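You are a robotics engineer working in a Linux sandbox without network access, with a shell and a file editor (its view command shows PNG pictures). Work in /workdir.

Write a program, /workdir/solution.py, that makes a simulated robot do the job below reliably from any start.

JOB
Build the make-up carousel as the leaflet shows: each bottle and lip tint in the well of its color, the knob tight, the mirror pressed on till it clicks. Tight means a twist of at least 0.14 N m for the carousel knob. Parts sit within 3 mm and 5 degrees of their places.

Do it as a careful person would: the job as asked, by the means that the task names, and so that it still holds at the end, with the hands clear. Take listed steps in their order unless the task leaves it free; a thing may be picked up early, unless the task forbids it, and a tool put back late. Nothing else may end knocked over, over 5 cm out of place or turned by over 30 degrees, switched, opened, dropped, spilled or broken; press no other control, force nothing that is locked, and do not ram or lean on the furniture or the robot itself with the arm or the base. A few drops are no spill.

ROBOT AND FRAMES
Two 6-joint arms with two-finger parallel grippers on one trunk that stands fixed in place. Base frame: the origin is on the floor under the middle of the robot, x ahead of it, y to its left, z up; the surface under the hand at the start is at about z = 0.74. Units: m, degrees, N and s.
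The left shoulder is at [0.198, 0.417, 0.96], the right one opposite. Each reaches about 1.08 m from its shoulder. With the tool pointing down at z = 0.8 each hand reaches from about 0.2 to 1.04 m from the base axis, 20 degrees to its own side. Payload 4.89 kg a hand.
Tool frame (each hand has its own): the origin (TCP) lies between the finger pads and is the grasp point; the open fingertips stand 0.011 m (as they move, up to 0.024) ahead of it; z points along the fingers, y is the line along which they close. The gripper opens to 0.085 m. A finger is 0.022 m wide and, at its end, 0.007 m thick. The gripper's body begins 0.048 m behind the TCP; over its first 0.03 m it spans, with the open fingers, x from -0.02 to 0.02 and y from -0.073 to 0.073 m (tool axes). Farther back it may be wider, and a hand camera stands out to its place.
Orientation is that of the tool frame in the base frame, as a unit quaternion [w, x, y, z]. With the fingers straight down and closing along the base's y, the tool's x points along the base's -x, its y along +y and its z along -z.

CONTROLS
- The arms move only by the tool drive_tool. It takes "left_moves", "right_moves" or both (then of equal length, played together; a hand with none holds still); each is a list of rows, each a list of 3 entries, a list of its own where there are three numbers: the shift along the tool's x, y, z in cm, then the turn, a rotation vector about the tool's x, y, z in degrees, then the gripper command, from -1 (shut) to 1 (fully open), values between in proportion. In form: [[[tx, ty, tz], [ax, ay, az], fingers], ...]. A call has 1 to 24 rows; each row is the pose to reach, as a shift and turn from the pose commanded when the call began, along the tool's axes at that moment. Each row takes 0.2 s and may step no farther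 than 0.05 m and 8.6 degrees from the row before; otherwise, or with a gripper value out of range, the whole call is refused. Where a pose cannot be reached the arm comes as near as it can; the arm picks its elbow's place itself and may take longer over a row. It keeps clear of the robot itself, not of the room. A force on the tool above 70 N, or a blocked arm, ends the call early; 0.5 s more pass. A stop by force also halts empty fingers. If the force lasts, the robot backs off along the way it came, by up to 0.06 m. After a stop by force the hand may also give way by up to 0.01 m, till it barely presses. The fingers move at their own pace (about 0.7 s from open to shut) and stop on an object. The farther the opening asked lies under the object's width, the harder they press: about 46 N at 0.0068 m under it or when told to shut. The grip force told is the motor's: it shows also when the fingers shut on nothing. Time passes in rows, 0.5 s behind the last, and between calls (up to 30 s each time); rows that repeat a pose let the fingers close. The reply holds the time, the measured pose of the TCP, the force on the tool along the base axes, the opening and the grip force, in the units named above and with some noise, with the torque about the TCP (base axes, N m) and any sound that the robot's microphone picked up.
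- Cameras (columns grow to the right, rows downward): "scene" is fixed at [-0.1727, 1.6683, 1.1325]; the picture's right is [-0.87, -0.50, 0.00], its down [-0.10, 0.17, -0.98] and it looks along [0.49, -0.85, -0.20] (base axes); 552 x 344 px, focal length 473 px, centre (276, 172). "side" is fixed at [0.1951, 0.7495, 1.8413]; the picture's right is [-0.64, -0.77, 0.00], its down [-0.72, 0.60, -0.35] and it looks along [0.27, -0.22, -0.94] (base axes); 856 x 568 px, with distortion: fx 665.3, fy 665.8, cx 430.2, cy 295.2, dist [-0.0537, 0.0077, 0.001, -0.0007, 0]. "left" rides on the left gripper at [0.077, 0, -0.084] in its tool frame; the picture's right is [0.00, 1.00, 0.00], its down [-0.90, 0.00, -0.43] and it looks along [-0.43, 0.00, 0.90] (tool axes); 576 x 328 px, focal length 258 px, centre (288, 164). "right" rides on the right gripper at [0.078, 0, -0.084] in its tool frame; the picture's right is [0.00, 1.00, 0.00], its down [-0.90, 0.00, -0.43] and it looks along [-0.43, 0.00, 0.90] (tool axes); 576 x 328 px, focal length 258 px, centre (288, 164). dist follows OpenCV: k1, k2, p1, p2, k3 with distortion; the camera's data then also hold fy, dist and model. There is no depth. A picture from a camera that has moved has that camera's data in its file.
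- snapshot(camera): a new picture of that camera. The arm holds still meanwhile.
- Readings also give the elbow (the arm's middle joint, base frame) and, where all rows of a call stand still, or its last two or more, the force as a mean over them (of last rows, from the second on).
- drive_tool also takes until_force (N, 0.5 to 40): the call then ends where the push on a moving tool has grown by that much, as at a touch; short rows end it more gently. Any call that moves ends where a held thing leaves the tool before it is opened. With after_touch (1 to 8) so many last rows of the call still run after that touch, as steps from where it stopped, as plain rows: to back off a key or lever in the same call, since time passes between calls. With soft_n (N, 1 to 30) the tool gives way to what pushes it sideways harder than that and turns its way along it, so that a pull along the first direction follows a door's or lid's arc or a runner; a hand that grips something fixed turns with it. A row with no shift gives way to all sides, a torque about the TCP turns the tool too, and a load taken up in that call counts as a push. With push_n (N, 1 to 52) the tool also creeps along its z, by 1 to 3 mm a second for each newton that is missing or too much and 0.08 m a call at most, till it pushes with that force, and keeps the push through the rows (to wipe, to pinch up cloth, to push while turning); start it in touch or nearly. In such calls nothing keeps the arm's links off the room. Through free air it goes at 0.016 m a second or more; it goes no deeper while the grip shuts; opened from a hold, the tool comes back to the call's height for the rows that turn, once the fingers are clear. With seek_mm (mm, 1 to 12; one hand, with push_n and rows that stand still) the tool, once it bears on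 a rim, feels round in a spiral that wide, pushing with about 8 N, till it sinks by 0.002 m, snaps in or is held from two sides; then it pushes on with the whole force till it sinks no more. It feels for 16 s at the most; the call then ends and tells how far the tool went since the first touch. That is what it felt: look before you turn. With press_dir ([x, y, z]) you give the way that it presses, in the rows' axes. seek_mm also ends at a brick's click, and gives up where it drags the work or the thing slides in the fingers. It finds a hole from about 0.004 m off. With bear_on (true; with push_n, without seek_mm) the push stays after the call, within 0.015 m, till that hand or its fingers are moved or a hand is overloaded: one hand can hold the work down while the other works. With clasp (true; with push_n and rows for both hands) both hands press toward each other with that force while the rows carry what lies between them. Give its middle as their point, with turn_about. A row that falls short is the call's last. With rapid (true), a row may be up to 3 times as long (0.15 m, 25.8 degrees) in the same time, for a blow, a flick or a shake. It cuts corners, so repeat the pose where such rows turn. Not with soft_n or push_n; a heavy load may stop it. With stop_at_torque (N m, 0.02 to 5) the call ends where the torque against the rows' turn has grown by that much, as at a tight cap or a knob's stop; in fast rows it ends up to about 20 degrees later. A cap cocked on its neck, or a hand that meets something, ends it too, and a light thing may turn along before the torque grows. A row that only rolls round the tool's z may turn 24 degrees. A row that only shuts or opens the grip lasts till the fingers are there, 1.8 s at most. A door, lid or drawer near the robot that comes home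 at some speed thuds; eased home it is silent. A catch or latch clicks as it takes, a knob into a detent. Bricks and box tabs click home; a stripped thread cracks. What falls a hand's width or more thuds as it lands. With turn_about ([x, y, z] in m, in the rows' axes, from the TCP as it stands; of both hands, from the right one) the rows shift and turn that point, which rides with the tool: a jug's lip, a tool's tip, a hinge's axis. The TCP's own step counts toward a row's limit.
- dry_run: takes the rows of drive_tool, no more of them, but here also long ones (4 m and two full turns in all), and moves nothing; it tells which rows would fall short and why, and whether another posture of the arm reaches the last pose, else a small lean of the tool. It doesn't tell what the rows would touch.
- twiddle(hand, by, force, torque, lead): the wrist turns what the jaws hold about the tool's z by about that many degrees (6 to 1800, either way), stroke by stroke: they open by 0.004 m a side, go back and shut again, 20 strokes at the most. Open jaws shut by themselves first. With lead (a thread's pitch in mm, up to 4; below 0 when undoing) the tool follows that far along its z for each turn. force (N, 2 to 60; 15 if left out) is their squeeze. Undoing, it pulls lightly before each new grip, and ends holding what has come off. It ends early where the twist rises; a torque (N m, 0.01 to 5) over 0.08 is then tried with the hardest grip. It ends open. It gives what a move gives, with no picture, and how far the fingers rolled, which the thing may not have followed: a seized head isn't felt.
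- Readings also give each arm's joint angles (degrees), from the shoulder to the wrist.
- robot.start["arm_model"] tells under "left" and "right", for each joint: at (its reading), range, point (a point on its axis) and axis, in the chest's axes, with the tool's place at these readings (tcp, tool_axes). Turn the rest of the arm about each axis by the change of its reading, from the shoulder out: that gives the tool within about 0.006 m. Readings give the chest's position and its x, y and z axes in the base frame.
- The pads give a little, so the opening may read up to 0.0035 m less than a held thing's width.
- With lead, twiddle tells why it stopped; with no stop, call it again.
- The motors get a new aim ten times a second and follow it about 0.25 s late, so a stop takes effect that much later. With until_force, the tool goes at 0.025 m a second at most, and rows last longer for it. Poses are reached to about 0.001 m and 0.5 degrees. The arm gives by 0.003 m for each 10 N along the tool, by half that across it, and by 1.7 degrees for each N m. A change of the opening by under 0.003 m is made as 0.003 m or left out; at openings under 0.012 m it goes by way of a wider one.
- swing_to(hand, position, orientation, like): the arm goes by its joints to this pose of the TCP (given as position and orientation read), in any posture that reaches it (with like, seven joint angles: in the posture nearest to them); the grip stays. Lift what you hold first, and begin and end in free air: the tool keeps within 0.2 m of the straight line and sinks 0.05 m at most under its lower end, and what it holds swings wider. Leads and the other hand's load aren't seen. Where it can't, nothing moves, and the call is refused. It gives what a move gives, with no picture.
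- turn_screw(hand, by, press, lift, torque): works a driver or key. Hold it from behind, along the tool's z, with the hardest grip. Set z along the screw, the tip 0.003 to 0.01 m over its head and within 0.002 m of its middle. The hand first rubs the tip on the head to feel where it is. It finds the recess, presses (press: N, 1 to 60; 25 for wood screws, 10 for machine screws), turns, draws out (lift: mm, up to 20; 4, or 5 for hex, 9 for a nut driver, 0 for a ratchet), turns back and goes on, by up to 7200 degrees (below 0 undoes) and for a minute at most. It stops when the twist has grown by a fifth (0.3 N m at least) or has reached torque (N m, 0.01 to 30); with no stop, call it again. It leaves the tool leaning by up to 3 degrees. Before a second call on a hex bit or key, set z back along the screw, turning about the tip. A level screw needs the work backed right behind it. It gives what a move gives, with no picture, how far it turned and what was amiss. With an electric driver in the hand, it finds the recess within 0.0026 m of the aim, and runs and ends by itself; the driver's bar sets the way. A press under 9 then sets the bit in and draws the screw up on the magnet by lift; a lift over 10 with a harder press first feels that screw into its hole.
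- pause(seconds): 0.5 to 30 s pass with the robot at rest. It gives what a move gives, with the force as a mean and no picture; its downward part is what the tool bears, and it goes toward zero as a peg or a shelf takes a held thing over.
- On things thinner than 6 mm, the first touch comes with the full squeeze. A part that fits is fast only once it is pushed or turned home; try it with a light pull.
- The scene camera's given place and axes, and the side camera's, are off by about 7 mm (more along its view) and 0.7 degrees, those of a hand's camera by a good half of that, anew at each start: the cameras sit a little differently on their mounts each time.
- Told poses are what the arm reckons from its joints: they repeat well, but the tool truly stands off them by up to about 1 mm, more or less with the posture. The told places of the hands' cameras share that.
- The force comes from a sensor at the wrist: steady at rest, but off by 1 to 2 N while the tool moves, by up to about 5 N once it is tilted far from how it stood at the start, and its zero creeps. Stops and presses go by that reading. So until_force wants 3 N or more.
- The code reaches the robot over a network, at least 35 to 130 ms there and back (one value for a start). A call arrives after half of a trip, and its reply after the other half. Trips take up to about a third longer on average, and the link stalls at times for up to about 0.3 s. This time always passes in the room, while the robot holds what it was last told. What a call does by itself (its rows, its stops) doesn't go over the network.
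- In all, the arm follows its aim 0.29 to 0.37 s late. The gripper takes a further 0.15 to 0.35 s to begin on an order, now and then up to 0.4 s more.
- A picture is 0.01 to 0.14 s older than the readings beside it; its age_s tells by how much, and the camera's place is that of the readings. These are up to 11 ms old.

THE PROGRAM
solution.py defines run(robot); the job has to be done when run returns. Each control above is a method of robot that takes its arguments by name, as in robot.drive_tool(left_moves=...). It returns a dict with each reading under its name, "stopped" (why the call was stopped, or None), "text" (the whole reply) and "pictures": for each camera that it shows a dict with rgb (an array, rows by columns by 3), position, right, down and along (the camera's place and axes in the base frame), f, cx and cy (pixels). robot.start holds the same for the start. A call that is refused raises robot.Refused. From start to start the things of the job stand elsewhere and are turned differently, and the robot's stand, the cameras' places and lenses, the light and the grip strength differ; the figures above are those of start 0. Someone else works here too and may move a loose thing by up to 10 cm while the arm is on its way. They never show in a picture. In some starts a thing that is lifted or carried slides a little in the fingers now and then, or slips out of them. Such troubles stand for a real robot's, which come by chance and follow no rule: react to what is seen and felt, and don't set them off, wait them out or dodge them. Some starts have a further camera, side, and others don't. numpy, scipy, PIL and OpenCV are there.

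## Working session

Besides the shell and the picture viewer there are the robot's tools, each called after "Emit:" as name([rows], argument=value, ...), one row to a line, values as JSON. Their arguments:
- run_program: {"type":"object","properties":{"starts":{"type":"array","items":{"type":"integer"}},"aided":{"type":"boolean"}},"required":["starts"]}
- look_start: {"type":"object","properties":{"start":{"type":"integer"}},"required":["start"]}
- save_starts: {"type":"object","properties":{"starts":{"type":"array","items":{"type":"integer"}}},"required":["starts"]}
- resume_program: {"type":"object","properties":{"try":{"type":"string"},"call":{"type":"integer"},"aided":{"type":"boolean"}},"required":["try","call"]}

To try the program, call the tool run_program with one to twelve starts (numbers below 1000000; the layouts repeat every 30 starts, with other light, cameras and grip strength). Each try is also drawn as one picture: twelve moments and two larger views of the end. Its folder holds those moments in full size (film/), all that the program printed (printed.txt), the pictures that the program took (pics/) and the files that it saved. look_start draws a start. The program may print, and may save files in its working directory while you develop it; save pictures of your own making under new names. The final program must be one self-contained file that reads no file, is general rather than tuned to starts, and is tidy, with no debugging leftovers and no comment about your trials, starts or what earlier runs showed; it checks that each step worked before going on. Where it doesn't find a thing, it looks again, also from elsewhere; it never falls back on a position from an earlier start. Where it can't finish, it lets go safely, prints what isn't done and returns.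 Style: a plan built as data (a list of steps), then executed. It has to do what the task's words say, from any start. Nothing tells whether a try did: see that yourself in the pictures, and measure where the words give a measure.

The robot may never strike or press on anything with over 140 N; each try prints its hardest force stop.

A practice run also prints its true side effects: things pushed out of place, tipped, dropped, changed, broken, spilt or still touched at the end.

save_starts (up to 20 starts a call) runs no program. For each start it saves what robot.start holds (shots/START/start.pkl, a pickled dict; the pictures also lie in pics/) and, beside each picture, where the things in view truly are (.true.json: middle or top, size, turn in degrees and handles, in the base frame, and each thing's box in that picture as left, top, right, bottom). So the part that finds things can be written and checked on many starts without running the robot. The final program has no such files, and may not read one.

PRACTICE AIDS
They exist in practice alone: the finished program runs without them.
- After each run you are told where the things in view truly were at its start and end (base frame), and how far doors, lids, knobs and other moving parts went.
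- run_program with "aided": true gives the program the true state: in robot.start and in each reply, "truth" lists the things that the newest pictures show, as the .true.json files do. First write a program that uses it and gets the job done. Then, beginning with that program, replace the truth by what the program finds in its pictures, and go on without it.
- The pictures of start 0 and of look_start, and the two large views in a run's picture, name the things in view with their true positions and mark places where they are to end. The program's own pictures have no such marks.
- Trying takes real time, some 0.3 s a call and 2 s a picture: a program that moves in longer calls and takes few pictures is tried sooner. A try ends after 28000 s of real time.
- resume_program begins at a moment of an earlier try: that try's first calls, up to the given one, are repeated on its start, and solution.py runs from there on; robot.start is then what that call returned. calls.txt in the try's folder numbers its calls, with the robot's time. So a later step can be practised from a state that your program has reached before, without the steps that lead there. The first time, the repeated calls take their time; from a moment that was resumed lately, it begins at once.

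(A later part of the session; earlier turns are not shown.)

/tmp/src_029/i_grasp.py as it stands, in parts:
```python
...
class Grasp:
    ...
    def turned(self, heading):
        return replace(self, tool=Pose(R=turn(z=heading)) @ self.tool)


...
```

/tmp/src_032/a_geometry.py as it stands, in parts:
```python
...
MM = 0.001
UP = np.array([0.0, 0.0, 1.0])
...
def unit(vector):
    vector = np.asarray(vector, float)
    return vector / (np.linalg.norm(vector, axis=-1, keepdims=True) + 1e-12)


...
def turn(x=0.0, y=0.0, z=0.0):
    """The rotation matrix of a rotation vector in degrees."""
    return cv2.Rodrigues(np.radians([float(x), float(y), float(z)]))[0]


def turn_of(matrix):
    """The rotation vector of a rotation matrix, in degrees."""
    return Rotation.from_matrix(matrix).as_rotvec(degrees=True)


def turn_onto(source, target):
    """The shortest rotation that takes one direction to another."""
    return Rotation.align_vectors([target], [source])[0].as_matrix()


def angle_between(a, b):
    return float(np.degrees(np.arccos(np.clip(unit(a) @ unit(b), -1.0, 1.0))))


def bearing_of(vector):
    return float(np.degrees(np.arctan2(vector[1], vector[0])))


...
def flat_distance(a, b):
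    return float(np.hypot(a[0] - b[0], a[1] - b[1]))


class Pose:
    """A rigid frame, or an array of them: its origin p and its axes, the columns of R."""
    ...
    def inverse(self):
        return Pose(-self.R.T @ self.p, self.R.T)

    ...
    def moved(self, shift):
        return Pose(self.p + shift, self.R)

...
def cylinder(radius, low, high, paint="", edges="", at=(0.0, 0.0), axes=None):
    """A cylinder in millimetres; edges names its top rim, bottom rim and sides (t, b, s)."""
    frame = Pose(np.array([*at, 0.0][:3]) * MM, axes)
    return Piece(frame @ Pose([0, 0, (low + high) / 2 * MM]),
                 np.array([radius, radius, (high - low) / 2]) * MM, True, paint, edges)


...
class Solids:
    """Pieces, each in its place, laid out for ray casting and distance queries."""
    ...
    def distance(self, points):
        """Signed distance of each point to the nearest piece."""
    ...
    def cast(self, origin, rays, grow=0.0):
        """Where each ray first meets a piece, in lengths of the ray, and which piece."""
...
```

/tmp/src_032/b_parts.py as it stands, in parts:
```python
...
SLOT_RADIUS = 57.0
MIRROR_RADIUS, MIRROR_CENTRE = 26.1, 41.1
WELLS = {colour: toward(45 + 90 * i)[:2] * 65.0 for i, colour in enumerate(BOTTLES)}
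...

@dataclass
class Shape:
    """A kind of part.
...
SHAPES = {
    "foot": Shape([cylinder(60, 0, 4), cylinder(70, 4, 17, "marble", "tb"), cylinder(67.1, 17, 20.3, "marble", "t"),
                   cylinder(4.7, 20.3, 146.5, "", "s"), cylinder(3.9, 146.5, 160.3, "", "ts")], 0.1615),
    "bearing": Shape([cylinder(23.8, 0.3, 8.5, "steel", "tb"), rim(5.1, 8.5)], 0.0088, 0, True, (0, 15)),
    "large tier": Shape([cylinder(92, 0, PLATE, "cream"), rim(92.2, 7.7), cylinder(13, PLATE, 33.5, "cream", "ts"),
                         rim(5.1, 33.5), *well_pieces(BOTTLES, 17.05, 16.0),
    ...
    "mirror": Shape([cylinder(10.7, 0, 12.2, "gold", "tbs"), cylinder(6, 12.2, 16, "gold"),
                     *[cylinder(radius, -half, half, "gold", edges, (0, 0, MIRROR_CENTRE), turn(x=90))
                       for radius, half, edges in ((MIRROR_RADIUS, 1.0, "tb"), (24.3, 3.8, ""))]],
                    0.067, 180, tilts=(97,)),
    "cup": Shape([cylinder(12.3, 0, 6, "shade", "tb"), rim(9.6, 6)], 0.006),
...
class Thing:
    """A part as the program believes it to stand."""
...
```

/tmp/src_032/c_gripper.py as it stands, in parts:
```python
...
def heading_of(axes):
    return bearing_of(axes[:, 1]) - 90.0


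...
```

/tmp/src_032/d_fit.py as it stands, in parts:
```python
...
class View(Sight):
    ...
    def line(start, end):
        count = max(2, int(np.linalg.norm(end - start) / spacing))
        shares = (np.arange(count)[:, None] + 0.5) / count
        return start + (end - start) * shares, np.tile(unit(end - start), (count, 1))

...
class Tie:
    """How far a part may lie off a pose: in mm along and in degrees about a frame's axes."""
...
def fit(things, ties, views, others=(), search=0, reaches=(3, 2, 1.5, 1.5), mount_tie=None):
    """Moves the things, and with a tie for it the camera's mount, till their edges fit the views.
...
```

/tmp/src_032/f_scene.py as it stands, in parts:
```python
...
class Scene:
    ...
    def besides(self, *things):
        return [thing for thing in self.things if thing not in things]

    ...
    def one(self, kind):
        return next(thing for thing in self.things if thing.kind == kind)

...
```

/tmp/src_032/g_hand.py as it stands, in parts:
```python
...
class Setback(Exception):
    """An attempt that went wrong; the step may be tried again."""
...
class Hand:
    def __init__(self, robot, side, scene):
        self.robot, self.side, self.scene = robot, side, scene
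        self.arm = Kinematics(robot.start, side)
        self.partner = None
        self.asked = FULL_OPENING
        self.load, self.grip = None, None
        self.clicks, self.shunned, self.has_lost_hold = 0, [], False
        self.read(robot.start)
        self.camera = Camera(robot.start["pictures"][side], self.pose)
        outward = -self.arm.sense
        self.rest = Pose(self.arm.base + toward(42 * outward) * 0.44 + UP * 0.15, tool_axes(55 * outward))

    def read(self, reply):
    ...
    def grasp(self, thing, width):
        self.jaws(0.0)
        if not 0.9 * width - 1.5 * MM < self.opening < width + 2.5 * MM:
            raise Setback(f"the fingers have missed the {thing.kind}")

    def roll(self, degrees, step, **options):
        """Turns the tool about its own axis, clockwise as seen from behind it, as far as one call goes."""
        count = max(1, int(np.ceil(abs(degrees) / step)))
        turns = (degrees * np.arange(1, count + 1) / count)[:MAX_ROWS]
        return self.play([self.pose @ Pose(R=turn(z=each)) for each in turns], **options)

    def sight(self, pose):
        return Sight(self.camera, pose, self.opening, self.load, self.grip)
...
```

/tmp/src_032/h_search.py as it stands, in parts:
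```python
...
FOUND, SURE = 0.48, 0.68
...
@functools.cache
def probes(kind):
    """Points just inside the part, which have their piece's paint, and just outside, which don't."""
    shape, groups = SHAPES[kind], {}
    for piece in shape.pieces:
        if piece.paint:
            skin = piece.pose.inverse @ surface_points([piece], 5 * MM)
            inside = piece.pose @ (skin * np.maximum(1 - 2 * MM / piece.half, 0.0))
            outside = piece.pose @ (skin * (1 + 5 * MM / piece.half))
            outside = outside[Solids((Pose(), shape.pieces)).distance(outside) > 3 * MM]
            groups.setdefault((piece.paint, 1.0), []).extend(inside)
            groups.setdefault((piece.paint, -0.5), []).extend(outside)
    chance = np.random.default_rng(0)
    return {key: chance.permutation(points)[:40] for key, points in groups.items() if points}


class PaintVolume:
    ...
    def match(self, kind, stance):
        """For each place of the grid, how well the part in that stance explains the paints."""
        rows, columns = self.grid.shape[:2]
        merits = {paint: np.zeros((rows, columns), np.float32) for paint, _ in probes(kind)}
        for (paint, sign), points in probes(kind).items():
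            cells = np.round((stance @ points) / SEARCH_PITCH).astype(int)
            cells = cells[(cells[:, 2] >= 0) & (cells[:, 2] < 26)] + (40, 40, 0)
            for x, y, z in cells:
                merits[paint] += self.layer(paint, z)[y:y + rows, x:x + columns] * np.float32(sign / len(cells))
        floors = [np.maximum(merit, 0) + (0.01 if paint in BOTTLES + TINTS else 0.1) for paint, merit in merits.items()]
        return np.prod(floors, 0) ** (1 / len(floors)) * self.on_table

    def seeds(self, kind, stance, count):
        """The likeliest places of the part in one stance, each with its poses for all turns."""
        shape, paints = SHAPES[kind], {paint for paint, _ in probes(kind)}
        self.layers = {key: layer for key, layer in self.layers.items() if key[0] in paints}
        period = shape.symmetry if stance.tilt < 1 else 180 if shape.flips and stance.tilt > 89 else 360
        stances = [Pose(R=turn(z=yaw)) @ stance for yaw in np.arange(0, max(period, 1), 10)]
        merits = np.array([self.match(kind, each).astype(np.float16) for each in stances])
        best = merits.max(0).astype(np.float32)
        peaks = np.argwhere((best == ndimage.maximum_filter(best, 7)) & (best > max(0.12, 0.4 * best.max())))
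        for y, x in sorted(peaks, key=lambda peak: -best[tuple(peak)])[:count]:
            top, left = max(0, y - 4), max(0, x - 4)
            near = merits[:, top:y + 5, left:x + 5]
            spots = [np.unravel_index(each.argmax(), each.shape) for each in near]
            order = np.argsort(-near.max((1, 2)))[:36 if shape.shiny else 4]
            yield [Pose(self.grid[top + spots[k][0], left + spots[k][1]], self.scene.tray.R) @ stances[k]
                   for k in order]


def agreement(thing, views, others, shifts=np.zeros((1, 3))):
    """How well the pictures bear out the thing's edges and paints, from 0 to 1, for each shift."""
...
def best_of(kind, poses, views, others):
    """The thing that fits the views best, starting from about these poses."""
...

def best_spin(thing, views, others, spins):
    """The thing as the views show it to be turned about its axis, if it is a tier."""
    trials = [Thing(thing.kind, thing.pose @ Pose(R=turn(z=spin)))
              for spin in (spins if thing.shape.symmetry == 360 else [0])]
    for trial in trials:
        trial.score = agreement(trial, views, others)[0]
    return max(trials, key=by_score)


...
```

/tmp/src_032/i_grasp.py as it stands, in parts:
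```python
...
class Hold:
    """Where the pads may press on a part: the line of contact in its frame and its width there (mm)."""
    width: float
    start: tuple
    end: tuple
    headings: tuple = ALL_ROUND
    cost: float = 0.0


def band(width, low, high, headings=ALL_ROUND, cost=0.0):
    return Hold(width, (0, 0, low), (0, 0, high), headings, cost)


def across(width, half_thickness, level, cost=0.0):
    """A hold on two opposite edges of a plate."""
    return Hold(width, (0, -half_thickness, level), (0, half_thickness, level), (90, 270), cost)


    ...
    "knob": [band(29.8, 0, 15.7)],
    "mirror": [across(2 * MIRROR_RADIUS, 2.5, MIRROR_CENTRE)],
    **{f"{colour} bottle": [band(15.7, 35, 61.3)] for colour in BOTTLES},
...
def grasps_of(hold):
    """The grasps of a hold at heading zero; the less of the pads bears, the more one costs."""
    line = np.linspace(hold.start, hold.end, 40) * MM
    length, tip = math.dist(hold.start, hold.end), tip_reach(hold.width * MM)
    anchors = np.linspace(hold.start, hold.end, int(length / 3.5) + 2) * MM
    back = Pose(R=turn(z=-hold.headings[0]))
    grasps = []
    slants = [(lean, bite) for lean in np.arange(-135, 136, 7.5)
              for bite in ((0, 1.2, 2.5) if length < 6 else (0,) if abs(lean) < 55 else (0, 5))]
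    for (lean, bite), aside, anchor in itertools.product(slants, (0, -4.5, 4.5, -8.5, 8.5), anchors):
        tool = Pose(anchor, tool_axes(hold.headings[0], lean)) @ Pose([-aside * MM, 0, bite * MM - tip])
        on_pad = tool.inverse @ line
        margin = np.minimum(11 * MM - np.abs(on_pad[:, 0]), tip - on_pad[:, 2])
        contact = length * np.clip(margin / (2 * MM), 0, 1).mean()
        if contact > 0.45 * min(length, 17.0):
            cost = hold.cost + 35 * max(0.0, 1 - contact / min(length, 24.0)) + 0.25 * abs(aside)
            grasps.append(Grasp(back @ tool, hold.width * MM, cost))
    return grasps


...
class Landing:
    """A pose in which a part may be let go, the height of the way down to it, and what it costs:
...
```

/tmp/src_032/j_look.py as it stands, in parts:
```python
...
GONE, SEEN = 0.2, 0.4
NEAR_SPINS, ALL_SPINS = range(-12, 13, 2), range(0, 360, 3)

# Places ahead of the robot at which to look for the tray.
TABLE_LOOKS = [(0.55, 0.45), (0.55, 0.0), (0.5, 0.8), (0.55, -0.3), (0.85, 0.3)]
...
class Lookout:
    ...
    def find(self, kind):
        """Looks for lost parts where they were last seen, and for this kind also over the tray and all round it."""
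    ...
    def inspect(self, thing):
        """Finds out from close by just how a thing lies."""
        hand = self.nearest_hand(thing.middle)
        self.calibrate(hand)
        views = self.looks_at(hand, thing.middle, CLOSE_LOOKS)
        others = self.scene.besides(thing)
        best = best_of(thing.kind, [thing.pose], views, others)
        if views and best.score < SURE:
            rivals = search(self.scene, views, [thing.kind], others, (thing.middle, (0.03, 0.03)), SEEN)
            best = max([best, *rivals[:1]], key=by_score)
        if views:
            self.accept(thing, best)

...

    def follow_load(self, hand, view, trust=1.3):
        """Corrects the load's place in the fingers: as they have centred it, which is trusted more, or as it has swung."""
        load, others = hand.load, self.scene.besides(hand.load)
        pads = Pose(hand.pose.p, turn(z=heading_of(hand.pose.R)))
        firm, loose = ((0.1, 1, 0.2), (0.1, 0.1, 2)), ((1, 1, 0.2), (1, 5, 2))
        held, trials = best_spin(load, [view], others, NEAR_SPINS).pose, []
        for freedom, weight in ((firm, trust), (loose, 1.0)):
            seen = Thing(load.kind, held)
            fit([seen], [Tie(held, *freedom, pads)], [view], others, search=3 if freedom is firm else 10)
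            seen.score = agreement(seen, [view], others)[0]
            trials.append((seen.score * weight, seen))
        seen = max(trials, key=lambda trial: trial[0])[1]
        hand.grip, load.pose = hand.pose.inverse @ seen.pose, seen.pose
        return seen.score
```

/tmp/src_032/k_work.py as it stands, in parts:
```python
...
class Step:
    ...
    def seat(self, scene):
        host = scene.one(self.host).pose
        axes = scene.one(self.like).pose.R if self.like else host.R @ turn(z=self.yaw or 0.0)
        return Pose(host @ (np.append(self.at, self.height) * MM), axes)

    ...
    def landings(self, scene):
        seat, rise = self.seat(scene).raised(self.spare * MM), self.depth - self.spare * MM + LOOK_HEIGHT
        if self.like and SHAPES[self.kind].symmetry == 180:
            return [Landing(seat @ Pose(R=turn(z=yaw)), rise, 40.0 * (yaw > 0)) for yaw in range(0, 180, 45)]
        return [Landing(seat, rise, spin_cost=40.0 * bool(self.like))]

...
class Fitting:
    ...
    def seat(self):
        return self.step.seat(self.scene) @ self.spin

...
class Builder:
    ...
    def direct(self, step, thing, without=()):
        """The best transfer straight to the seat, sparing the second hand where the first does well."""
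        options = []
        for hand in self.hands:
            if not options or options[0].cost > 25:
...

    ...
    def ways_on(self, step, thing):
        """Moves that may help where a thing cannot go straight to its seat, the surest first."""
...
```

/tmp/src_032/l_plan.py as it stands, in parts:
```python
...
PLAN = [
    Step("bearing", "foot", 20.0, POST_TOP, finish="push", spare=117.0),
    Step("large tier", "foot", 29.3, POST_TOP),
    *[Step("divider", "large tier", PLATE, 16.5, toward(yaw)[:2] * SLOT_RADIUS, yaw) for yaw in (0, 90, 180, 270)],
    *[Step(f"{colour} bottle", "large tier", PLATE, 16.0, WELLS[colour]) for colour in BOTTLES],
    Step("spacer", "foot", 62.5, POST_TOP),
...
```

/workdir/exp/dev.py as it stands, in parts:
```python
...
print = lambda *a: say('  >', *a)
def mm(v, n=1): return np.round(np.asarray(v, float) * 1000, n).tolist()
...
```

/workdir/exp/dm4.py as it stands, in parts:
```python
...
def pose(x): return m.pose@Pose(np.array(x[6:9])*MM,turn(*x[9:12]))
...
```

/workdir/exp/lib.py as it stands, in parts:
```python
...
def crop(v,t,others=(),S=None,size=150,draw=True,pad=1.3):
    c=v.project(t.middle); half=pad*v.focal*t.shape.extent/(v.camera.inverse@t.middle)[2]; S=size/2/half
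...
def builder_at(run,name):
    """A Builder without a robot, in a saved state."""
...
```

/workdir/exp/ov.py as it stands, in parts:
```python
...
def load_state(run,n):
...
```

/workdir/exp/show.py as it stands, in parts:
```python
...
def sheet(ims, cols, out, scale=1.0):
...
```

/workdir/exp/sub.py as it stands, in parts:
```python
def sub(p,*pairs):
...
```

```bash
cd /workdir/exp && export OMP_NUM_THREADS=1 OPENBLAS_NUM_THREADS=1 && python - <<'E'
from sub import sub
sub('../src/b_parts.py',
("MIRROR_RADIUS, MIRROR_CENTRE = 26.1, 41.1","MIRROR_RADIUS, MIRROR_CENTRE = 26.0, 41.0"),
('''@dataclass
class Shape:''','''def mirror_layer(radius, back, front, paint, edges):
    """A layer of the mirror's plate, whose glass faces -y."""
    return cylinder(radius, back, front, paint, edges, (0, 0, MIRROR_CENTRE), turn(x=90))


@dataclass
class Shape:'''),
('''                     *[cylinder(radius, -half, half, "gold", edges, (0, 0, MIRROR_CENTRE), turn(x=90))
                       for radius, half, edges in ((MIRROR_RADIUS, 1.0, "tb"), (24.3, 3.8, ""))]],
                    0.067, 180, tilts=(97,)),''','''                     mirror_layer(24, -3.5, -1.5, "gold", "b"), mirror_layer(MIRROR_RADIUS, -1.5, 3.5, "gold", "tbs"),
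                     mirror_layer(23.5, 3.0, 3.7, "", "t")], 0.067, 360, tilts=(97, -97)),'''))
sub('../src/h_search.py',
('''def probes(kind):
    """Points just inside the part, which have their piece's paint, and just outside, which don't."""
    shape, groups = SHAPES[kind], {}
''','''def probes(kind, up):
    """Points just inside the part, which show their piece's paint from above, and just outside, which don't."""
    shape, groups, eye = SHAPES[kind], {}, np.multiply(up, 10.0)
    solids = Solids((Pose(), shape.pieces))
'''),
('''            outside = piece.pose @ (skin * (1 + 5 * MM / piece.half))
            outside = outside[Solids((Pose(), shape.pieces)).distance(outside) > 3 * MM]
''','''            inside = inside[[bool(solids.pieces[index].paint) for index in solids.cast(eye, inside - eye)[1]]]
            outside = piece.pose @ (skin * (1 + 5 * MM / piece.half))
            outside = outside[solids.distance(outside) > 3 * MM]
'''),
('''        rows, columns = self.grid.shape[:2]
        merits = {paint: np.zeros((rows, columns), np.float32) for paint, _ in probes(kind)}
        for (paint, sign), points in probes(kind).items():
''','''        (rows, columns), groups = self.grid.shape[:2], probes(kind, tuple(stance.R[2].round(2)))
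        merits = {paint: np.zeros((rows, columns), np.float32) for paint, _ in groups}
        for (paint, sign), points in groups.items():
'''),
("shape, paints = SHAPES[kind], {paint for paint, _ in probes(kind)}","shape, paints = SHAPES[kind], {piece.paint for piece in SHAPES[kind].pieces}"),
('''def best_spin(thing, views, others, spins):
    """The thing as the views show it to be turned about its axis, if it is a tier."""
    trials = [Thing(thing.kind, thing.pose @ Pose(R=turn(z=spin)))
              for spin in (spins if thing.shape.symmetry == 360 else [0])]
    for trial in trials:
        trial.score = agreement(trial, views, others)[0]
    return max(trials, key=by_score)
''','''def likeliest(kind, poses, views, others):
    return max((Thing(kind, pose, agreement(Thing(kind, pose), views, others)[0]) for pose in poses), key=by_score)


def spun(thing, spins):
    """The thing's poses when it is turned about its axis, if it is a tier or the mirror."""
    return [thing.pose @ Pose(R=turn(z=spin)) for spin in (spins if thing.shape.symmetry == 360 else [0])]


def best_spin(thing, views, others, spins):
    return likeliest(thing.kind, spun(thing, spins), views, others)
'''))
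sub('../src/i_grasp.py',
('''    """Where the pads may press on a part: the line of contact in its frame and its width there (mm)."""''',
'''    """Where the pads may press on a part: the line of contact in its frame and its width there (mm).

    twist turns the hold about that line, in degrees.
    """'''),
('''    cost: float = 0.0


def band(''','''    cost: float = 0.0
    twist: float = 0.0


def band('''),
('''def across(width, half_thickness, level, cost=0.0):
    """A hold on two opposite edges of a plate."""
    return Hold(width, (0, -half_thickness, level), (0, half_thickness, level), (90, 270), cost)''',
'''def across(width, half_thickness, level, cost=0.0, twist=0.0):
    """A hold on two opposite edges of a plate."""
    return Hold(width, (0, -half_thickness, level), (0, half_thickness, level), (90, 270), cost, twist)'''),
('''    "mirror": [across(2 * MIRROR_RADIUS, 2.5, MIRROR_CENTRE)],''',
'''    "mirror": [across(2 * MIRROR_RADIUS, 2.5, MIRROR_CENTRE, 0.5 * abs(twist), twist) for twist in range(-60, 61, 20)]
              + [band(21.4, 0, 12.2, (90, 270), 30.0)],'''),
('''    back = Pose(R=turn(z=-hold.headings[0]))
''','''    back = Pose(R=turn(z=-hold.headings[0]))
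    back = back @ Pose().turned(turn(*unit(line[-1] - line[0]) * hold.twist), line[0])
'''))
sub('../src/k_work.py',
('''        if self.like and SHAPES[self.kind].symmetry == 180:
            return [Landing(seat @ Pose(R=turn(z=yaw)), rise, 40.0 * (yaw > 0)) for yaw in range(0, 180, 45)]
        return [Landing(seat, rise, spin_cost=40.0 * bool(self.like))]''',
'''        yaws = range(0, 180, 45) if self.like and self.finish == "press" else [0]
        return [Landing(seat @ Pose(R=turn(z=yaw)), rise, 60.0 * (yaw > 0), 40.0 * bool(self.like)) for yaw in yaws]'''))
sub('../src/j_look.py',
('''        best = best_of(thing.kind, [thing.pose], views, others)
        if views and best.score < SURE:''','''        best = best_of(thing.kind, spun(thing, ROLLS if thing.pose.tilt > 45 else [0]), views, others)
        if views and best.score < SURE:'''),
("NEAR_SPINS, ALL_SPINS = range(-12, 13, 2), range(0, 360, 3)","NEAR_SPINS, ALL_SPINS, ROLLS = range(-12, 13, 2), range(0, 360, 3), range(-18, 19, 6)"))
E
cat > t3.py <<'E'
from lib import *
for run,st in [('032_start30','cp18'),('032_start34','cp18'),('032_start55','cp18'),('032_start35','cp18'),('032_start36','cp18'),('032_start37','cp18'),('032_start38','cp18'),('032_start40','cp18'),('032_start44','cp18')]:
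    b=builder_at(run,st); t=b.scene.one('mirror')
    if t.pose.R[2,1]<0: t.pose=t.pose@Pose(R=turn(z=180))
    t0=time.time(); tr=b.direct(PLAN[18],t)
    def d(tr):
        g=tr.grasp; return '%s c%.0f w%.0f twist %.0f world %.0f/%.0f gap %.0f'%(tr.hand.side,tr.cost,g.width*1e3,np.degrees(np.arcsin(g.tool.R[2,1])),180-(tr.source@g.tool).tilt,180-(tr.goal@g.tool).tilt,(tr.opening-g.width)*500)
    if tr: print(run,d(tr),'yaw %.0f'%turn_of(PLAN[18].seat(b.scene).R.T@tr.goal.R)[2],'%.1fs'%(time.time()-t0))
    else:
        w=next(b.ways_on(PLAN[18],t),None); print(run,'via',w and (w[0].kind,d(w[1])),'%.1fs'%(time.time()-t0))
E
python t3.py
```

```text
032_start30 right c60 w52 twist 20 world 42/55 gap 6 yaw -0 1.6s
032_start34 via ('mirror', 'left c53 w52 twist -40 world 12/14 gap 6') 2.8s
032_start55 via ('mirror', 'left c26 w52 twist 40 world 9/11 gap 6') 2.0s
032_start35 right c32 w52 twist 20 world 46/55 gap 6 yaw 0 0.4s
032_start36 right c34 w52 twist 20 world 52/48 gap 6 yaw 0 0.4s
032_start37 right c35 w52 twist -20 world 66/36 gap 6 yaw -0 0.5s
032_start38 left c43 w52 twist 20 world 33/62 gap 6 yaw -0 0.6s
032_start40 left c23 w52 twist 0 world 49/45 gap 6 yaw 0 0.2s
032_start44 right c36 w52 twist -20 world 58/42 gap 6 yaw 0 0.5s
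```

```bash
cd /workdir/exp && export OMP_NUM_THREADS=1 OPENBLAS_NUM_THREADS=1 && python - <<'E'
from sub import sub
import re
s=open('../src/j_look.py').read()
i=s.index('    def follow_load(')
s=s[:i]+'''    def follow_load(self, hand, view, trust=1.3):
        """Corrects the load's place in the fingers: as they have centred it, which is trusted more, or as it has
        swung or slid."""
        load, others, level = hand.load, self.scene.besides(hand.load), turn(z=heading_of(hand.pose.R))
        pads = Pose(hand.pose.p, turn_onto(level[:, 1], hand.pose.R[:, 1]) @ level)
        held = best_spin(load, [view], others, NEAR_SPINS).pose
        slid = likeliest(load.kind, map(held.moved, hand.slides()), [view], others).pose
        trials = []
        for pose, freedom, reach, weight in ((held, ((0.1, 1, 0.2), (0.1, 0.1, 2)), 3, trust),
                                             (held, ((1, 1, 0.2), (1, 5, 2)), 10, 1.0),
                                             (slid, ((1, 1, 1), (0.1, 1, 2)), 3, 0.95)):
            seen = Thing(load.kind, pose)
            fit([seen], [Tie(pose, *freedom, pads)], [view], others, search=reach)
            seen.score = agreement(seen, [view], others)[0]
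            trials.append((seen.score * weight, seen))
        self.last_trials = trials
        seen = max(trials, key=lambda trial: trial[0])[1]
        hand.grip, load.pose = hand.pose.inverse @ seen.pose, seen.pose
        return seen.score


'''
open('../src/j_look.py','w').write(s)
sub('../src/g_hand.py',
("        self.load, self.grip = None, None\n","        self.load, self.grip, self.first_down = None, None, UP\n"),
('''            raise Setback(f"the fingers have missed the {thing.kind}")
''','''            raise Setback(f"the fingers have missed the {thing.kind}")
        self.first_down = -self.pose.R[2]

    def slides(self):
        """The shifts by which its weight may have drawn the load along the pads since it was grasped."""
        down = -self.pose.R[2]
        ways = unit(np.linspace(down, self.first_down, 1 + int(angle_between(down, self.first_down) / 12)) * [1, 0, 1])
        return [self.pose.R @ way * length * MM for way in ways for length in np.arange(3, 25, 1.5)]
'''))
E
cat > t4.py <<'E'
from ov import *
import re
rng=np.random.default_rng(0)
mode=sys.argv[1]
for run in sys.argv[2].split(','):
    run='032_start'+run; log=open(f'/workdir/runs/{run}/log.txt').read()
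    first=None
    for l in log.split('\n'):
        if l.startswith('  take'): first=None; k=0
        m=re.match(r'  load p(\d+) (\S+)',l)
        if not m: continue
        n=int(m.group(1)); v,T,S=load_state(run,n); b=builder_at(run,'st/%03d'%n); h=b.hands[S['side']=='right']; k+=1
        if first is None: first=-h.pose.R[2]
        if k!=2: continue
        h.first_down=first; h.load.pose=h.pose@h.grip; v.load=h.load
        if h.load.kind=='mirror':
            g0=h.grip; h.grip=max((h.grip@Pose(R=turn(z=a)) for a in (0,180)),key=lambda g:agreement(Thing('mirror',h.pose@g),[v],[])[0]); h.load.pose=h.pose@h.grip
        g=h.grip; t0=time.time(); sc=b.lookout.follow_load(h,v); tr=b.lookout.last_trials; g1=h.grip
        if mode=='a':
            w=int(np.argmax([t[0] for t in tr]))
            if w or tr[2][1].score>0.95*tr[0][1].score: print(run[-2:],n,h.load.kind,w,np.round([t[1].score for t in tr],2),mm(tr[2][1].pose.p-tr[0][1].pose.p,0),l[l.find('TRUE'):][:26] if 'TRUE' in l else '')
        else:
            sl=h.slides()
            if len(sl)<20 and rng.random()>0.2: continue
            out=[]
            for d in rng.permutation(sl)[:3]:
                h.grip=h.pose.inverse@(h.pose@g1).moved(-d+rng.normal(0,0.0004,3)); h.load.pose=h.pose@h.grip
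                s2=b.lookout.follow_load(h,v); out.append('%s->%s'%(mm(d,0),mm(h.load.pose.p-(h.pose@g1).p,0)))
            print(run[-2:],n,h.load.kind,'%.2f'%sc,' '.join(out).replace('.0','').replace(', ',',').replace('-0','0'))
E
(python t4.py a 30,34,35,36,37 > /tmp/o1 2>&1 & python t4.py a 38,39,40,44,55 > /tmp/o2 2>&1; wait); cat /tmp/o1 /tmp/o2
```

```text
30 27 bearing 0 [0.63 0.62 0.66] [1.0, 1.0, -1.0] TRUE [0.0, 0.0, 0.0] t0/0
30 62 divider 0 [0.76 0.76 0.72] [0.0, -0.0, -3.0] TRUE [1.0, -1.0, 1.0] t0/0
30 82 divider 0 [0.45 0.5  0.44] [0.0, -0.0, -3.0] TRUE [0.0, -0.0, -0.0] t0/
30 115 teal bottle 0 [0.67 0.67 0.64] [0.0, 0.0, -1.0] TRUE [0.0, 0.0, 0.0] t0/0
30 150 spacer 2 [0.5  0.64 0.71] [0.0, -0.0, -1.0] TRUE [-1.0, -1.0, 0.0] t0/
30 174 washer 0 [0.5  0.54 0.5 ] [1.0, 1.0, -2.0] 
30 216 orange tint 0 [0.61 0.64 0.64] [0.0, 1.0, -1.0] TRUE [-0.0, 1.0, 0.0] t1/0
30 229 purple tint 0 [0.66 0.67 0.65] [1.0, 0.0, -2.0] TRUE [-0.0, 0.0, 3.0] t0/0
34 29 bearing 0 [0.66 0.67 0.7 ] [1.0, -0.0, -1.0] TRUE [1.0, -1.0, 0.0] t0/0
34 51 divider 0 [0.83 0.83 0.84] [0.0, 0.0, -2.0] TRUE [-0.0, -0.0, 1.0] t0/
34 61 divider 0 [0.53 0.53 0.52] [0.0, -0.0, -3.0] TRUE [0.0, -1.0, 1.0] t0/0
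34 74 divider 0 [0.66 0.66 0.64] [-0.0, -0.0, -3.0] TRUE [0.0, -1.0, 2.0] t0/0
34 84 divider 0 [0.73 0.74 0.71] [-0.0, 0.0, -3.0] TRUE [1.0, 0.0, 1.0] t0/0
34 94 red bottle 0 [0.54 0.54 0.52] [1.0, -0.0, -2.0] TRUE [1.0, -0.0, 2.0] t1/0
34 160 washer 0 [0.53 0.63 0.51] [1.0, 0.0, -2.0] 
34 175 knob 0 [0.65 0.65 0.65] [1.0, -0.0, -1.0] 
34 185 pink tint 0 [0.67 0.68 0.65] [1.0, 1.0, -2.0] TRUE [0.0, -0.0, 1.0] t1/0
34 205 purple tint 0 [0.75 0.75 0.73] [1.0, 0.0, -1.0] TRUE [-0.0, -1.0, 2.0] t0/
34 215 brown tint 0 [0.67 0.68 0.64] [1.0, -1.0, -2.0] 
35 29 bearing 0 [0.62 0.62 0.65] [1.0, -1.0, -2.0] TRUE [1.0, 1.0, -1.0] t1/0
35 51 divider 0 [0.74 0.74 0.74] [0.0, 0.0, -3.0] TRUE [1.0, 0.0, -0.0] t0/0
35 89 divider 0 [0.82 0.83 0.78] [0.0, -0.0, -3.0] TRUE [1.0, -0.0, 0.0] t0/0
35 129 blue bottle 0 [0.65 0.7  0.64] [1.0, -1.0, -2.0] TRUE [1.0, -0.0, -0.0] t0/
35 142 spacer 0 [0.74 0.77 0.75] [1.0, 0.0, -2.0] TRUE [1.0, 1.0, 1.0] t0/0
35 200 orange tint 0 [0.7  0.7  0.68] [1.0, -0.0, -1.0] TRUE [1.0, -0.0, -0.0] t0/
35 210 purple tint 0 [0.76 0.77 0.74] [1.0, 0.0, -1.0] TRUE [1.0, 1.0, 0.0] t1/1
35 234 mirror 1 [0.35 0.59 0.62] [-0.0, -1.0, -2.0] 
36 51 divider 0 [0.74 0.74 0.74] [0.0, 0.0, -4.0] TRUE [-0.0, -0.0, -0.0] t0
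36 84 divider 0 [0.55 0.58 0.54] [0.0, -0.0, -3.0] TRUE [-1.0, 0.0, -0.0] t0/
36 103 divider 0 [0.63 0.64 0.63] [0.0, -0.0, -3.0] TRUE [0.0, 2.0, -1.0] t0/0
36 143 blue bottle 0 [0.64 0.67 0.64] [0.0, -0.0, -2.0] TRUE [-1.0, 0.0, -0.0] t1/
36 179 washer 0 [0.48 0.56 0.49] [0.0, -1.0, -2.0] 
36 194 knob 0 [0.6  0.6  0.61] [1.0, -1.0, -2.0] 
36 204 pink tint 0 [0.63 0.64 0.65] [1.0, 1.0, -1.0] TRUE [1.0, 0.0, -0.0] t0/0
36 216 orange tint 0 [0.59 0.55 0.63] [-1.0, 2.0, -1.0] TRUE [0.0, -0.0, 1.0] t0/0
36 226 purple tint 0 [0.67 0.68 0.67] [-0.0, -1.0, -1.0] TRUE [-0.0, 0.0, 0.0] t1/0
36 253 mirror 0 [0.42 0.47 0.43] [0.0, -0.0, -3.0] 
37 54 divider 0 [0.78 0.78 0.75] [0.0, 0.0, -3.0] TRUE [1.0, -0.0, -0.0] t0/
37 83 divider 0 [0.51 0.51 0.5 ] [-0.0, -0.0, -4.0] TRUE [-0.0, -1.0, -0.0] t0
37 93 divider 0 [0.72 0.72 0.73] [1.0, -1.0, -3.0] TRUE [0.0, -0.0, -0.0] t0/
37 133 blue bottle 0 [0.53 0.54 0.52] [1.0, -0.0, -2.0] TRUE [-1.0, 0.0, 0.0] t1/0
37 169 washer 0 [0.46 0.56 0.48] [1.0, -0.0, -2.0] 
37 184 knob 0 [0.67 0.68 0.66] [1.0, -0.0, -1.0] 
37 197 pink tint 0 [0.7  0.71 0.67] [2.0, 0.0, 1.0] TRUE [-0.0, -0.0, -0.0] t0
37 207 orange tint 0 [0.77 0.77 0.75] [1.0, -0.0, -1.0] TRUE [1.0, -0.0, 0.0] t1/0
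37 226 brown tint 0 [0.49 0.55 0.52] [0.0, -2.0, -2.0] 
37 251 mirror 0 [0.71 0.72 0.71] [1.0, -1.0, 0.0] 
38 70 divider 0 [0.53 0.52 0.51] [0.0, 0.0, -3.0] TRUE [-0.0, -0.0, -1.0] t0
38 93 divider 0 [0.79 0.77 0.83] [-1.0, 0.0, -5.0] TRUE [-1.0, -1.0, -5.0] t2
38 103 red bottle 0 [0.48 0.48 0.5 ] [0.0, -0.0, -3.0] TRUE [-1.0, -0.0, -0.0] t0
38 160 spacer 0 [0.77 0.78 0.74] [-0.0, 2.0, -1.0] TRUE [-0.0, 0.0, -1.0] t17
38 207 knob 0 [0.68 0.68 0.69] [1.0, 1.0, -1.0] 
38 230 orange tint 0 [0.7  0.74 0.71] [-0.0, -0.0, -2.0] TRUE [-0.0, -1.0, 1.0] t0/
38 240 purple tint 0 [0.57 0.57 0.57] [-0.0, 0.0, -2.0] TRUE [-0.0, -0.0, 1.0] t0/
38 253 brown tint 0 [0.71 0.71 0.71] [1.0, 0.0, -2.0] 
38 268 mirror 0 [0.72 0.73 0.72] [1.0, -2.0, 0.0] 
39 29 bearing 0 [0.63 0.72 0.73] [1.0, -0.0, -1.0] TRUE [1.0, 0.0, -0.0] t0/0
39 51 divider 0 [0.84 0.85 0.8 ] [0.0, 0.0, -3.0] TRUE [-0.0, 0.0, -0.0] t0/
40 40 bearing 0 [0.46 0.46 0.48] [0.0, 1.0, -7.0] TRUE [-2.0, 1.0, -2.0] t11
40 62 divider 0 [0.8  0.79 0.78] [0.0, 0.0, -3.0] TRUE [-1.0, -0.0, -1.0] t0
40 72 divider 0 [0.84 0.74 0.83] [0.0, 0.0, -3.0] TRUE [-0.0, -0.0, -1.0] t0
40 82 divider 0 [0.62 0.62 0.69] [1.0, 0.0, -6.0] TRUE [1.0, 0.0, -5.0] t1/0
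40 92 divider 0 [0.67 0.71 0.67] [1.0, -0.0, -3.0] TRUE [-0.0, -1.0, 0.0] t1/
40 122 yellow bottle 0 [0.64 0.64 0.61] [1.0, -0.0, -2.0] TRUE [0.0, 0.0, -1.0] t1/0
40 132 blue bottle 0 [0.59 0.59 0.56] [1.0, 0.0, -2.0] TRUE [-0.0, -0.0, 0.0] t0/
40 145 spacer 0 [0.73 0.74 0.73] [0.0, 0.0, -2.0] TRUE [1.0, 1.0, -0.0] t0/0
40 208 orange tint 0 [0.75 0.75 0.72] [1.0, -0.0, -2.0] TRUE [-0.0, -0.0, -1.0] t1
40 218 purple tint 0 [0.74 0.74 0.74] [1.0, 1.0, -1.0] TRUE [-0.0, -1.0, 0.0] t0/
44 29 bearing 0 [0.64 0.67 0.65] [1.0, -0.0, -1.0] TRUE [-1.0, -0.0, -0.0] t1
44 51 divider 0 [0.87 0.86 0.9 ] [1.0, 1.0, -3.0] TRUE [-0.0, -0.0, -0.0] t0
44 61 divider 0 [0.59 0.6  0.56] [0.0, -0.0, -3.0] TRUE [-1.0, -1.0, -0.0] t0
44 81 divider 0 [0.82 0.84 0.78] [-0.0, 0.0, -3.0] TRUE [0.0, -0.0, -0.0] t0/
44 111 yellow bottle 0 [0.65 0.67 0.64] [0.0, -0.0, -1.0] TRUE [-0.0, -0.0, -0.0] t1
44 121 blue bottle 0 [0.61 0.61 0.6 ] [0.0, -0.0, -2.0] TRUE [0.0, -1.0, 0.0] t0/0
44 160 washer 0 [0.48 0.55 0.5 ] [1.0, -0.0, -2.0] 
44 175 knob 0 [0.57 0.57 0.58] [1.0, -0.0, -2.0] 
44 185 pink tint 0 [0.55 0.6  0.58] [1.0, 1.0, -2.0] TRUE [0.0, -0.0, 0.0] t0/0
44 236 mirror 0 [0.71 0.71 0.71] [0.0, -0.0, -0.0] 
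55 37 bearing 0 [0.57 0.57 0.57] [1.0, 0.0, -1.0] TRUE [-0.0, -0.0, -1.0] t3
55 59 divider 0 [0.85 0.85 0.83] [0.0, 0.0, -3.0] TRUE [0.0, 1.0, 1.0] t0/0
55 69 divider 0 [0.64 0.67 0.62] [1.0, -0.0, -3.0] TRUE [1.0, 0.0, 0.0] t0/0
55 79 divider 0 [0.71 0.73 0.72] [0.0, -0.0, -3.0] TRUE [1.0, -0.0, -0.0] t0/
55 119 yellow bottle 0 [0.44 0.46 0.42] [-1.0, -0.0, -2.0] TRUE [-1.0, 0.0, -0.0] t1/
55 128 blue bottle 0 [0.58 0.58 0.61] [0.0, 0.0, -1.0] TRUE [0.0, 0.0, -1.0] t0/0
55 152 small tier 0 [0.77 0.79 0.77] [0.0, -0.0, -2.0] TRUE [-0.0, -0.0, 0.0] t0/
55 195 knob 0 [0.67 0.67 0.69] [1.0, 0.0, -1.0] 
55 205 pink tint 0 [0.61 0.61 0.6 ] [0.0, -0.0, -3.0] TRUE [0.0, -0.0, -0.0] t1/
55 218 orange tint 0 [0.69 0.68 0.69] [0.0, 0.0, -2.0] TRUE [1.0, 0.0, 0.0] t0/0
55 228 purple tint 2 [0.57 0.6  0.83] [1.0, 2.0, -3.0] TRUE [-0.0, -0.0, 1.0] t0/
55 241 brown tint 0 [0.53 0.51 0.51] [1.0, -0.0, -2.0] 
```

```bash
cd /workdir/exp && export OMP_NUM_THREADS=1 OPENBLAS_NUM_THREADS=1 && python - <<'E'
from sub import sub
sub('../src/g_hand.py',
('''        """The shifts by which its weight may have drawn the load along the pads since it was grasped."""
        down = -self.pose.R[2]
        ways = unit(np.linspace(down, self.first_down, 1 + int(angle_between(down, self.first_down) / 12)) * [1, 0, 1])
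        return [self.pose.R @ way * length * MM for way in ways for length in np.arange(3, 25, 1.5)]
''','''        """The sideways shifts by which its weight may have drawn the load along the pads before it was stood up."""
        down = -self.pose.R[2]
        ways = np.linspace(self.first_down, down, int(angle_between(down, self.first_down) / 11), endpoint=False)
        return [self.pose.R @ unit(way * [1, 0, 1]) * length * MM for way in ways for length in np.arange(3, 25, 1.5)]
'''))
sub('../src/j_look.py',
('''        slid = likeliest(load.kind, map(held.moved, hand.slides()), [view], others).pose
        trials = []
        for pose, freedom, reach, weight in ((held, ((0.1, 1, 0.2), (0.1, 0.1, 2)), 3, trust),
                                             (held, ((1, 1, 0.2), (1, 5, 2)), 10, 1.0),
                                             (slid, ((1, 1, 1), (0.1, 1, 2)), 3, 0.95)):
''','''        guesses, trials = [(held, CENTRED, 3, trust), (held, SWUNG, 10, 1.0)], []
        if hand.slides():
            guesses.append((likeliest(load.kind, map(held.moved, hand.slides()), [view], others).pose, SLID, 3, 0.95))
        for pose, freedom, reach, weight in guesses:
'''),
('''# Places ahead of the robot''','''# A load's freedom in a fit: in mm along and in degrees about the pads' level axis, their line of closing, and up.
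CENTRED, SWUNG, SLID = ((0.1, 1, 0.2), (0.1, 0.1, 2)), ((1, 1, 0.2), (1, 5, 2)), ((1, 1, 1), (0.1, 1, 2))

# Places ahead of the robot'''))
sub('t4.py',("            if len(sl)<20 and rng.random()>0.2: continue\n","            if len(sl)<20: continue\n"))
E
(python t4.py b 30,34,35,37 > /tmp/o1 2>&1 & python t4.py b 38,39,40,44,55 > /tmp/o2 2>&1; wait); cat /tmp/o1 /tmp/o2
```

```text
34 175 knob 0.65 [-2,1,-5]->[0,0,0] [-8,2,-18]->[0,0,0] [-4,1,-19]->[0,0,0]
35 142 spacer 0.74 [7,2,-2]->[-1,0,3] [23,6,0]->[0,0,0] [4,1,-6]->[0,0,0]
35 234 mirror 0.59 [7,-7,1]->[1,-1,-2] [8,-7,-16]->[0,0,0] [17,-16,-6]->[0,0,0]
37 184 knob 0.67 [-2,0,-9]->[0,0,0] [-5,1,-12]->[0,0,-1] [-1,0,-6]->[0,0,0]
37 197 pink tint 0.70 [24,0,0]->[-1,0,0] [1,0,-3]->[-1,0,0] [19,0,0]->[0,0,0]
37 251 mirror 0.71 [1,-1,-6]->[0,0,0] [3,-3,-11]->[-1,1,0] [2,-1,-15]->[0,0,0]
38 160 spacer 0.77 [0,6,-18]->[0,1,0] [0,10,-10]->[0,1,0] [0,11,-4]->[0,-2,2]
38 268 mirror 0.72 [1,-1,-4]->[1,-1,0] [2,-2,-7]->[1,-1,0] [3,-4,-8]->[1,-1,0]
40 145 spacer 0.73 [6,4,0]->[0,0,-2] [4,2,-14]->[0,0,1] [8,5,-1]->[0,0,-1]
40 246 mirror 0.74 [8,-5,-9]->[-1,1,0] [4,-2,0]->[1,0,0] [3,-2,-2]->[-1,1,0]
44 236 mirror 0.71 [6,-6,-23]->[0,0,0] [14,-13,-9]->[0,0,0] [2,-2,-16]->[0,0,0]
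```

```bash
cd /workdir && ./lg 032_start39 170 | sed -n '/CP 2 /,$p' | head -48
```

```text
CP 2 call 162 t=247 cpu=61 pic=45 divider
take #162 divider left c3 lean 8 world 7/8 tip [0,0,23.0] gap 6
seen divider 0.88 [-0.18,0.12,0.05] [0,0,-0.1] t0
#171 uf7.0 z=796.8 F=[0.5,-0.6,-0.1] w=16.5 | 
seen divider 0.86 [0,0.05,-0.03] [0,0,0.1] t0
load p50 0.77 [0,0.15,-0.01] [0,0,0] w4.0 TRUE [0,0,0] t0/0
load p51 0.84 [-0.01,0.08,-0.02] [0,0,-0.3] w4.0 TRUE [0,0,0] t0/0
host large tier 0.88 [0.14,-0.2,-0.35] [0,0,0]
#180 uf5.0 z=844.9 F=[0.2,-0.2,0] w=4.0 | 
load p52 0.8 [-0.01,0.01,-0.02] [0,0,-0.2] w4.0 TRUE [0,0,0] t0/0
host large tier 0.86 [0.05,-0.07,0.19] [0,0,0]
#183 uf3.5 z=835.9 F=[0.2,-0.5,-0.4] w=4.0 | 
#184 uf3.5 z=828.7 F=[0.4,-0.1,0.6] w=4.0 | r 11: TOUCH
> divider touch -1.0
host large tier 0.86 [-0.1,-0.2,0.17] [0,0,0.1]
> seated divider 0.68 [0.5,0.7,-0.7] 0 True
CP 3 call 192 t=286 cpu=66 pic=55 divider
take #192 divider left c4 lean 7 world 7/7 tip [0,0,23.0] gap 6
seen divider 0.85 [0.13,0.1,-0.08] [0,0,0] t0
#201 uf7.0 z=798.0 F=[0.5,-0.2,-0.2] w=16.1 | 
seen divider 0.82 [0.04,0.08,0.05] [0,0,0.1] t0
load p60 0.84 [0.01,0.16,0.01] [0,0,0] w4.0 TRUE [0,0,0] t0/0
load p61 0.55 [-0.02,0.01,-0.03] [0,0,-0.1] w4.0 TRUE [0,0,0] t1/0
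host large tier 0.75 [0.19,0.38,-0.36] [0,0,0.1]
#210 uf5.0 z=845.2 F=[0.1,0.3,-0.5] w=4.0 | 
load p62 0.63 [-0.01,-0.09,-0.02] [0,0,0.4] w4.0 TRUE [0,0,0] t0/0
host large tier 0.72 [0.06,-0.01,-0.04] [0,0,0]
#213 uf3.5 z=836.5 F=[0.3,-0.3,-0.2] w=4.0 | 
#214 uf3.5 z=828.9 F=[-0.2,-0.1,0.1] w=4.0 | r 11: TOUCH
> divider touch -1.0
host large tier 0.75 [-0.21,-0.39,0.28] [0,0,-0.2]
host large tier 0.85 [0.16,-0.11,0.2] [0,0,0]
> seated divider 0.62 [-2.2,-2.5,-0.5] 0 True
> Trying again: the divider is not on its seat.
take #232 divider left c1 lean 0 world 0/0 tip [0,0,20.0] gap 6
seen divider 0.85 [0.16,0.16,0.07] [0,0,-0.1] t0
#241 uf7.0 z=794.1 F=[0.1,0.2,0] w=16.1 | 
seen divider 0.84 [0,0.03,-0.05] [0,0,0.1] t0
load p73 0.83 [0,0.31,0.01] [0,0,-0.3] w4.0 TRUE [1.0,1.0,0] t0/0
#249 uf5.0 z=795.4 F=[0.3,0,0.1] w=4.0 | 
#250 uf3.0 z=795.2 F=[0,-0.3,0.6] w=4.0 | r 3: TOUCH
take #252 divider left c0 lean 0 world 0/0 tip [0,0,20.0] gap 6
seen divider 0.91 [-1.29,-0.64,0] [0,0,0.2] t0
#261 uf7.0 z=793.6 F=[0,0.1,-0.1] w=16.1 | 
seen divider 0.89 [0.01,-0.03,0.07] [0,0,-0.1] t0
load p78 0.86 [0.02,0.17,0.03] [0,0,-0.1] w4.0 TRUE [-1.0,0,0] t0/0
#269 uf5.0 z=796.3 F=[-0.1,0.1,0.2] w=4.0 | 
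#270 uf3.0 z=791.4 F=[0.6,-0.2,0.4] w=4.0 | r 8: TOUCH
```

```bash
cd /workdir/exp && export OMP_NUM_THREADS=1 OPENBLAS_NUM_THREADS=1 && cat > t1.py <<'E'
from ov import *
ims=[]; run='032_start39'
b=builder_at(run,'st/068'); seat=PLAN[3].seat(b.scene); t=Thing('divider',seat)
for n in (62,63,64,65,66,67,68):
    v,T,S=load_state(run,n); ims.append(crop(v,t,[x for x in T if flat_distance(x.pose.p,seat.p)>0.02],size=330,pad=1.3))
TT=S['truth']; TT=TT['things'] if isinstance(TT,dict) else TT
lt=[x for x in TT if 'large' in x['name']][0]; print(lt)
for x in TT:
    if 'divider' in x['name'] and flat_distance(x['centre'],lt['centre'])<0.1: print(x)
print(b.scene.one('large tier').pose.p, seat.p, bearing_of(seat.R[:,0]))
sheet(ims,4,'/workdir/pics/a.png')
E
python t1.py
```

```text
{'name': 'large carousel tier', 'centre': [0.759, 0.175, 0.794], 'size': [0.184, 0.184, 0.034], 'yaw': -136.0, 'tilt': 0, 'foot_top_z': [0.777, 0.811]}
{'name': 'carousel divider', 'centre': [0.718, 0.136, 0.807], 'size': [0.056, 0.004, 0.05], 'yaw': -136.0, 'tilt': 0, 'foot_top_z': [0.782, 0.832]}
{'name': 'carousel divider', 'centre': [0.797, 0.133, 0.807], 'size': [0.056, 0.004, 0.05], 'yaw': -46.0, 'tilt': 4, 'foot_top_z': [0.782, 0.832]}
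[0.75885123 0.1750498  0.77740089] [0.79871706 0.13430788 0.78258275] -45.621825876393416
```

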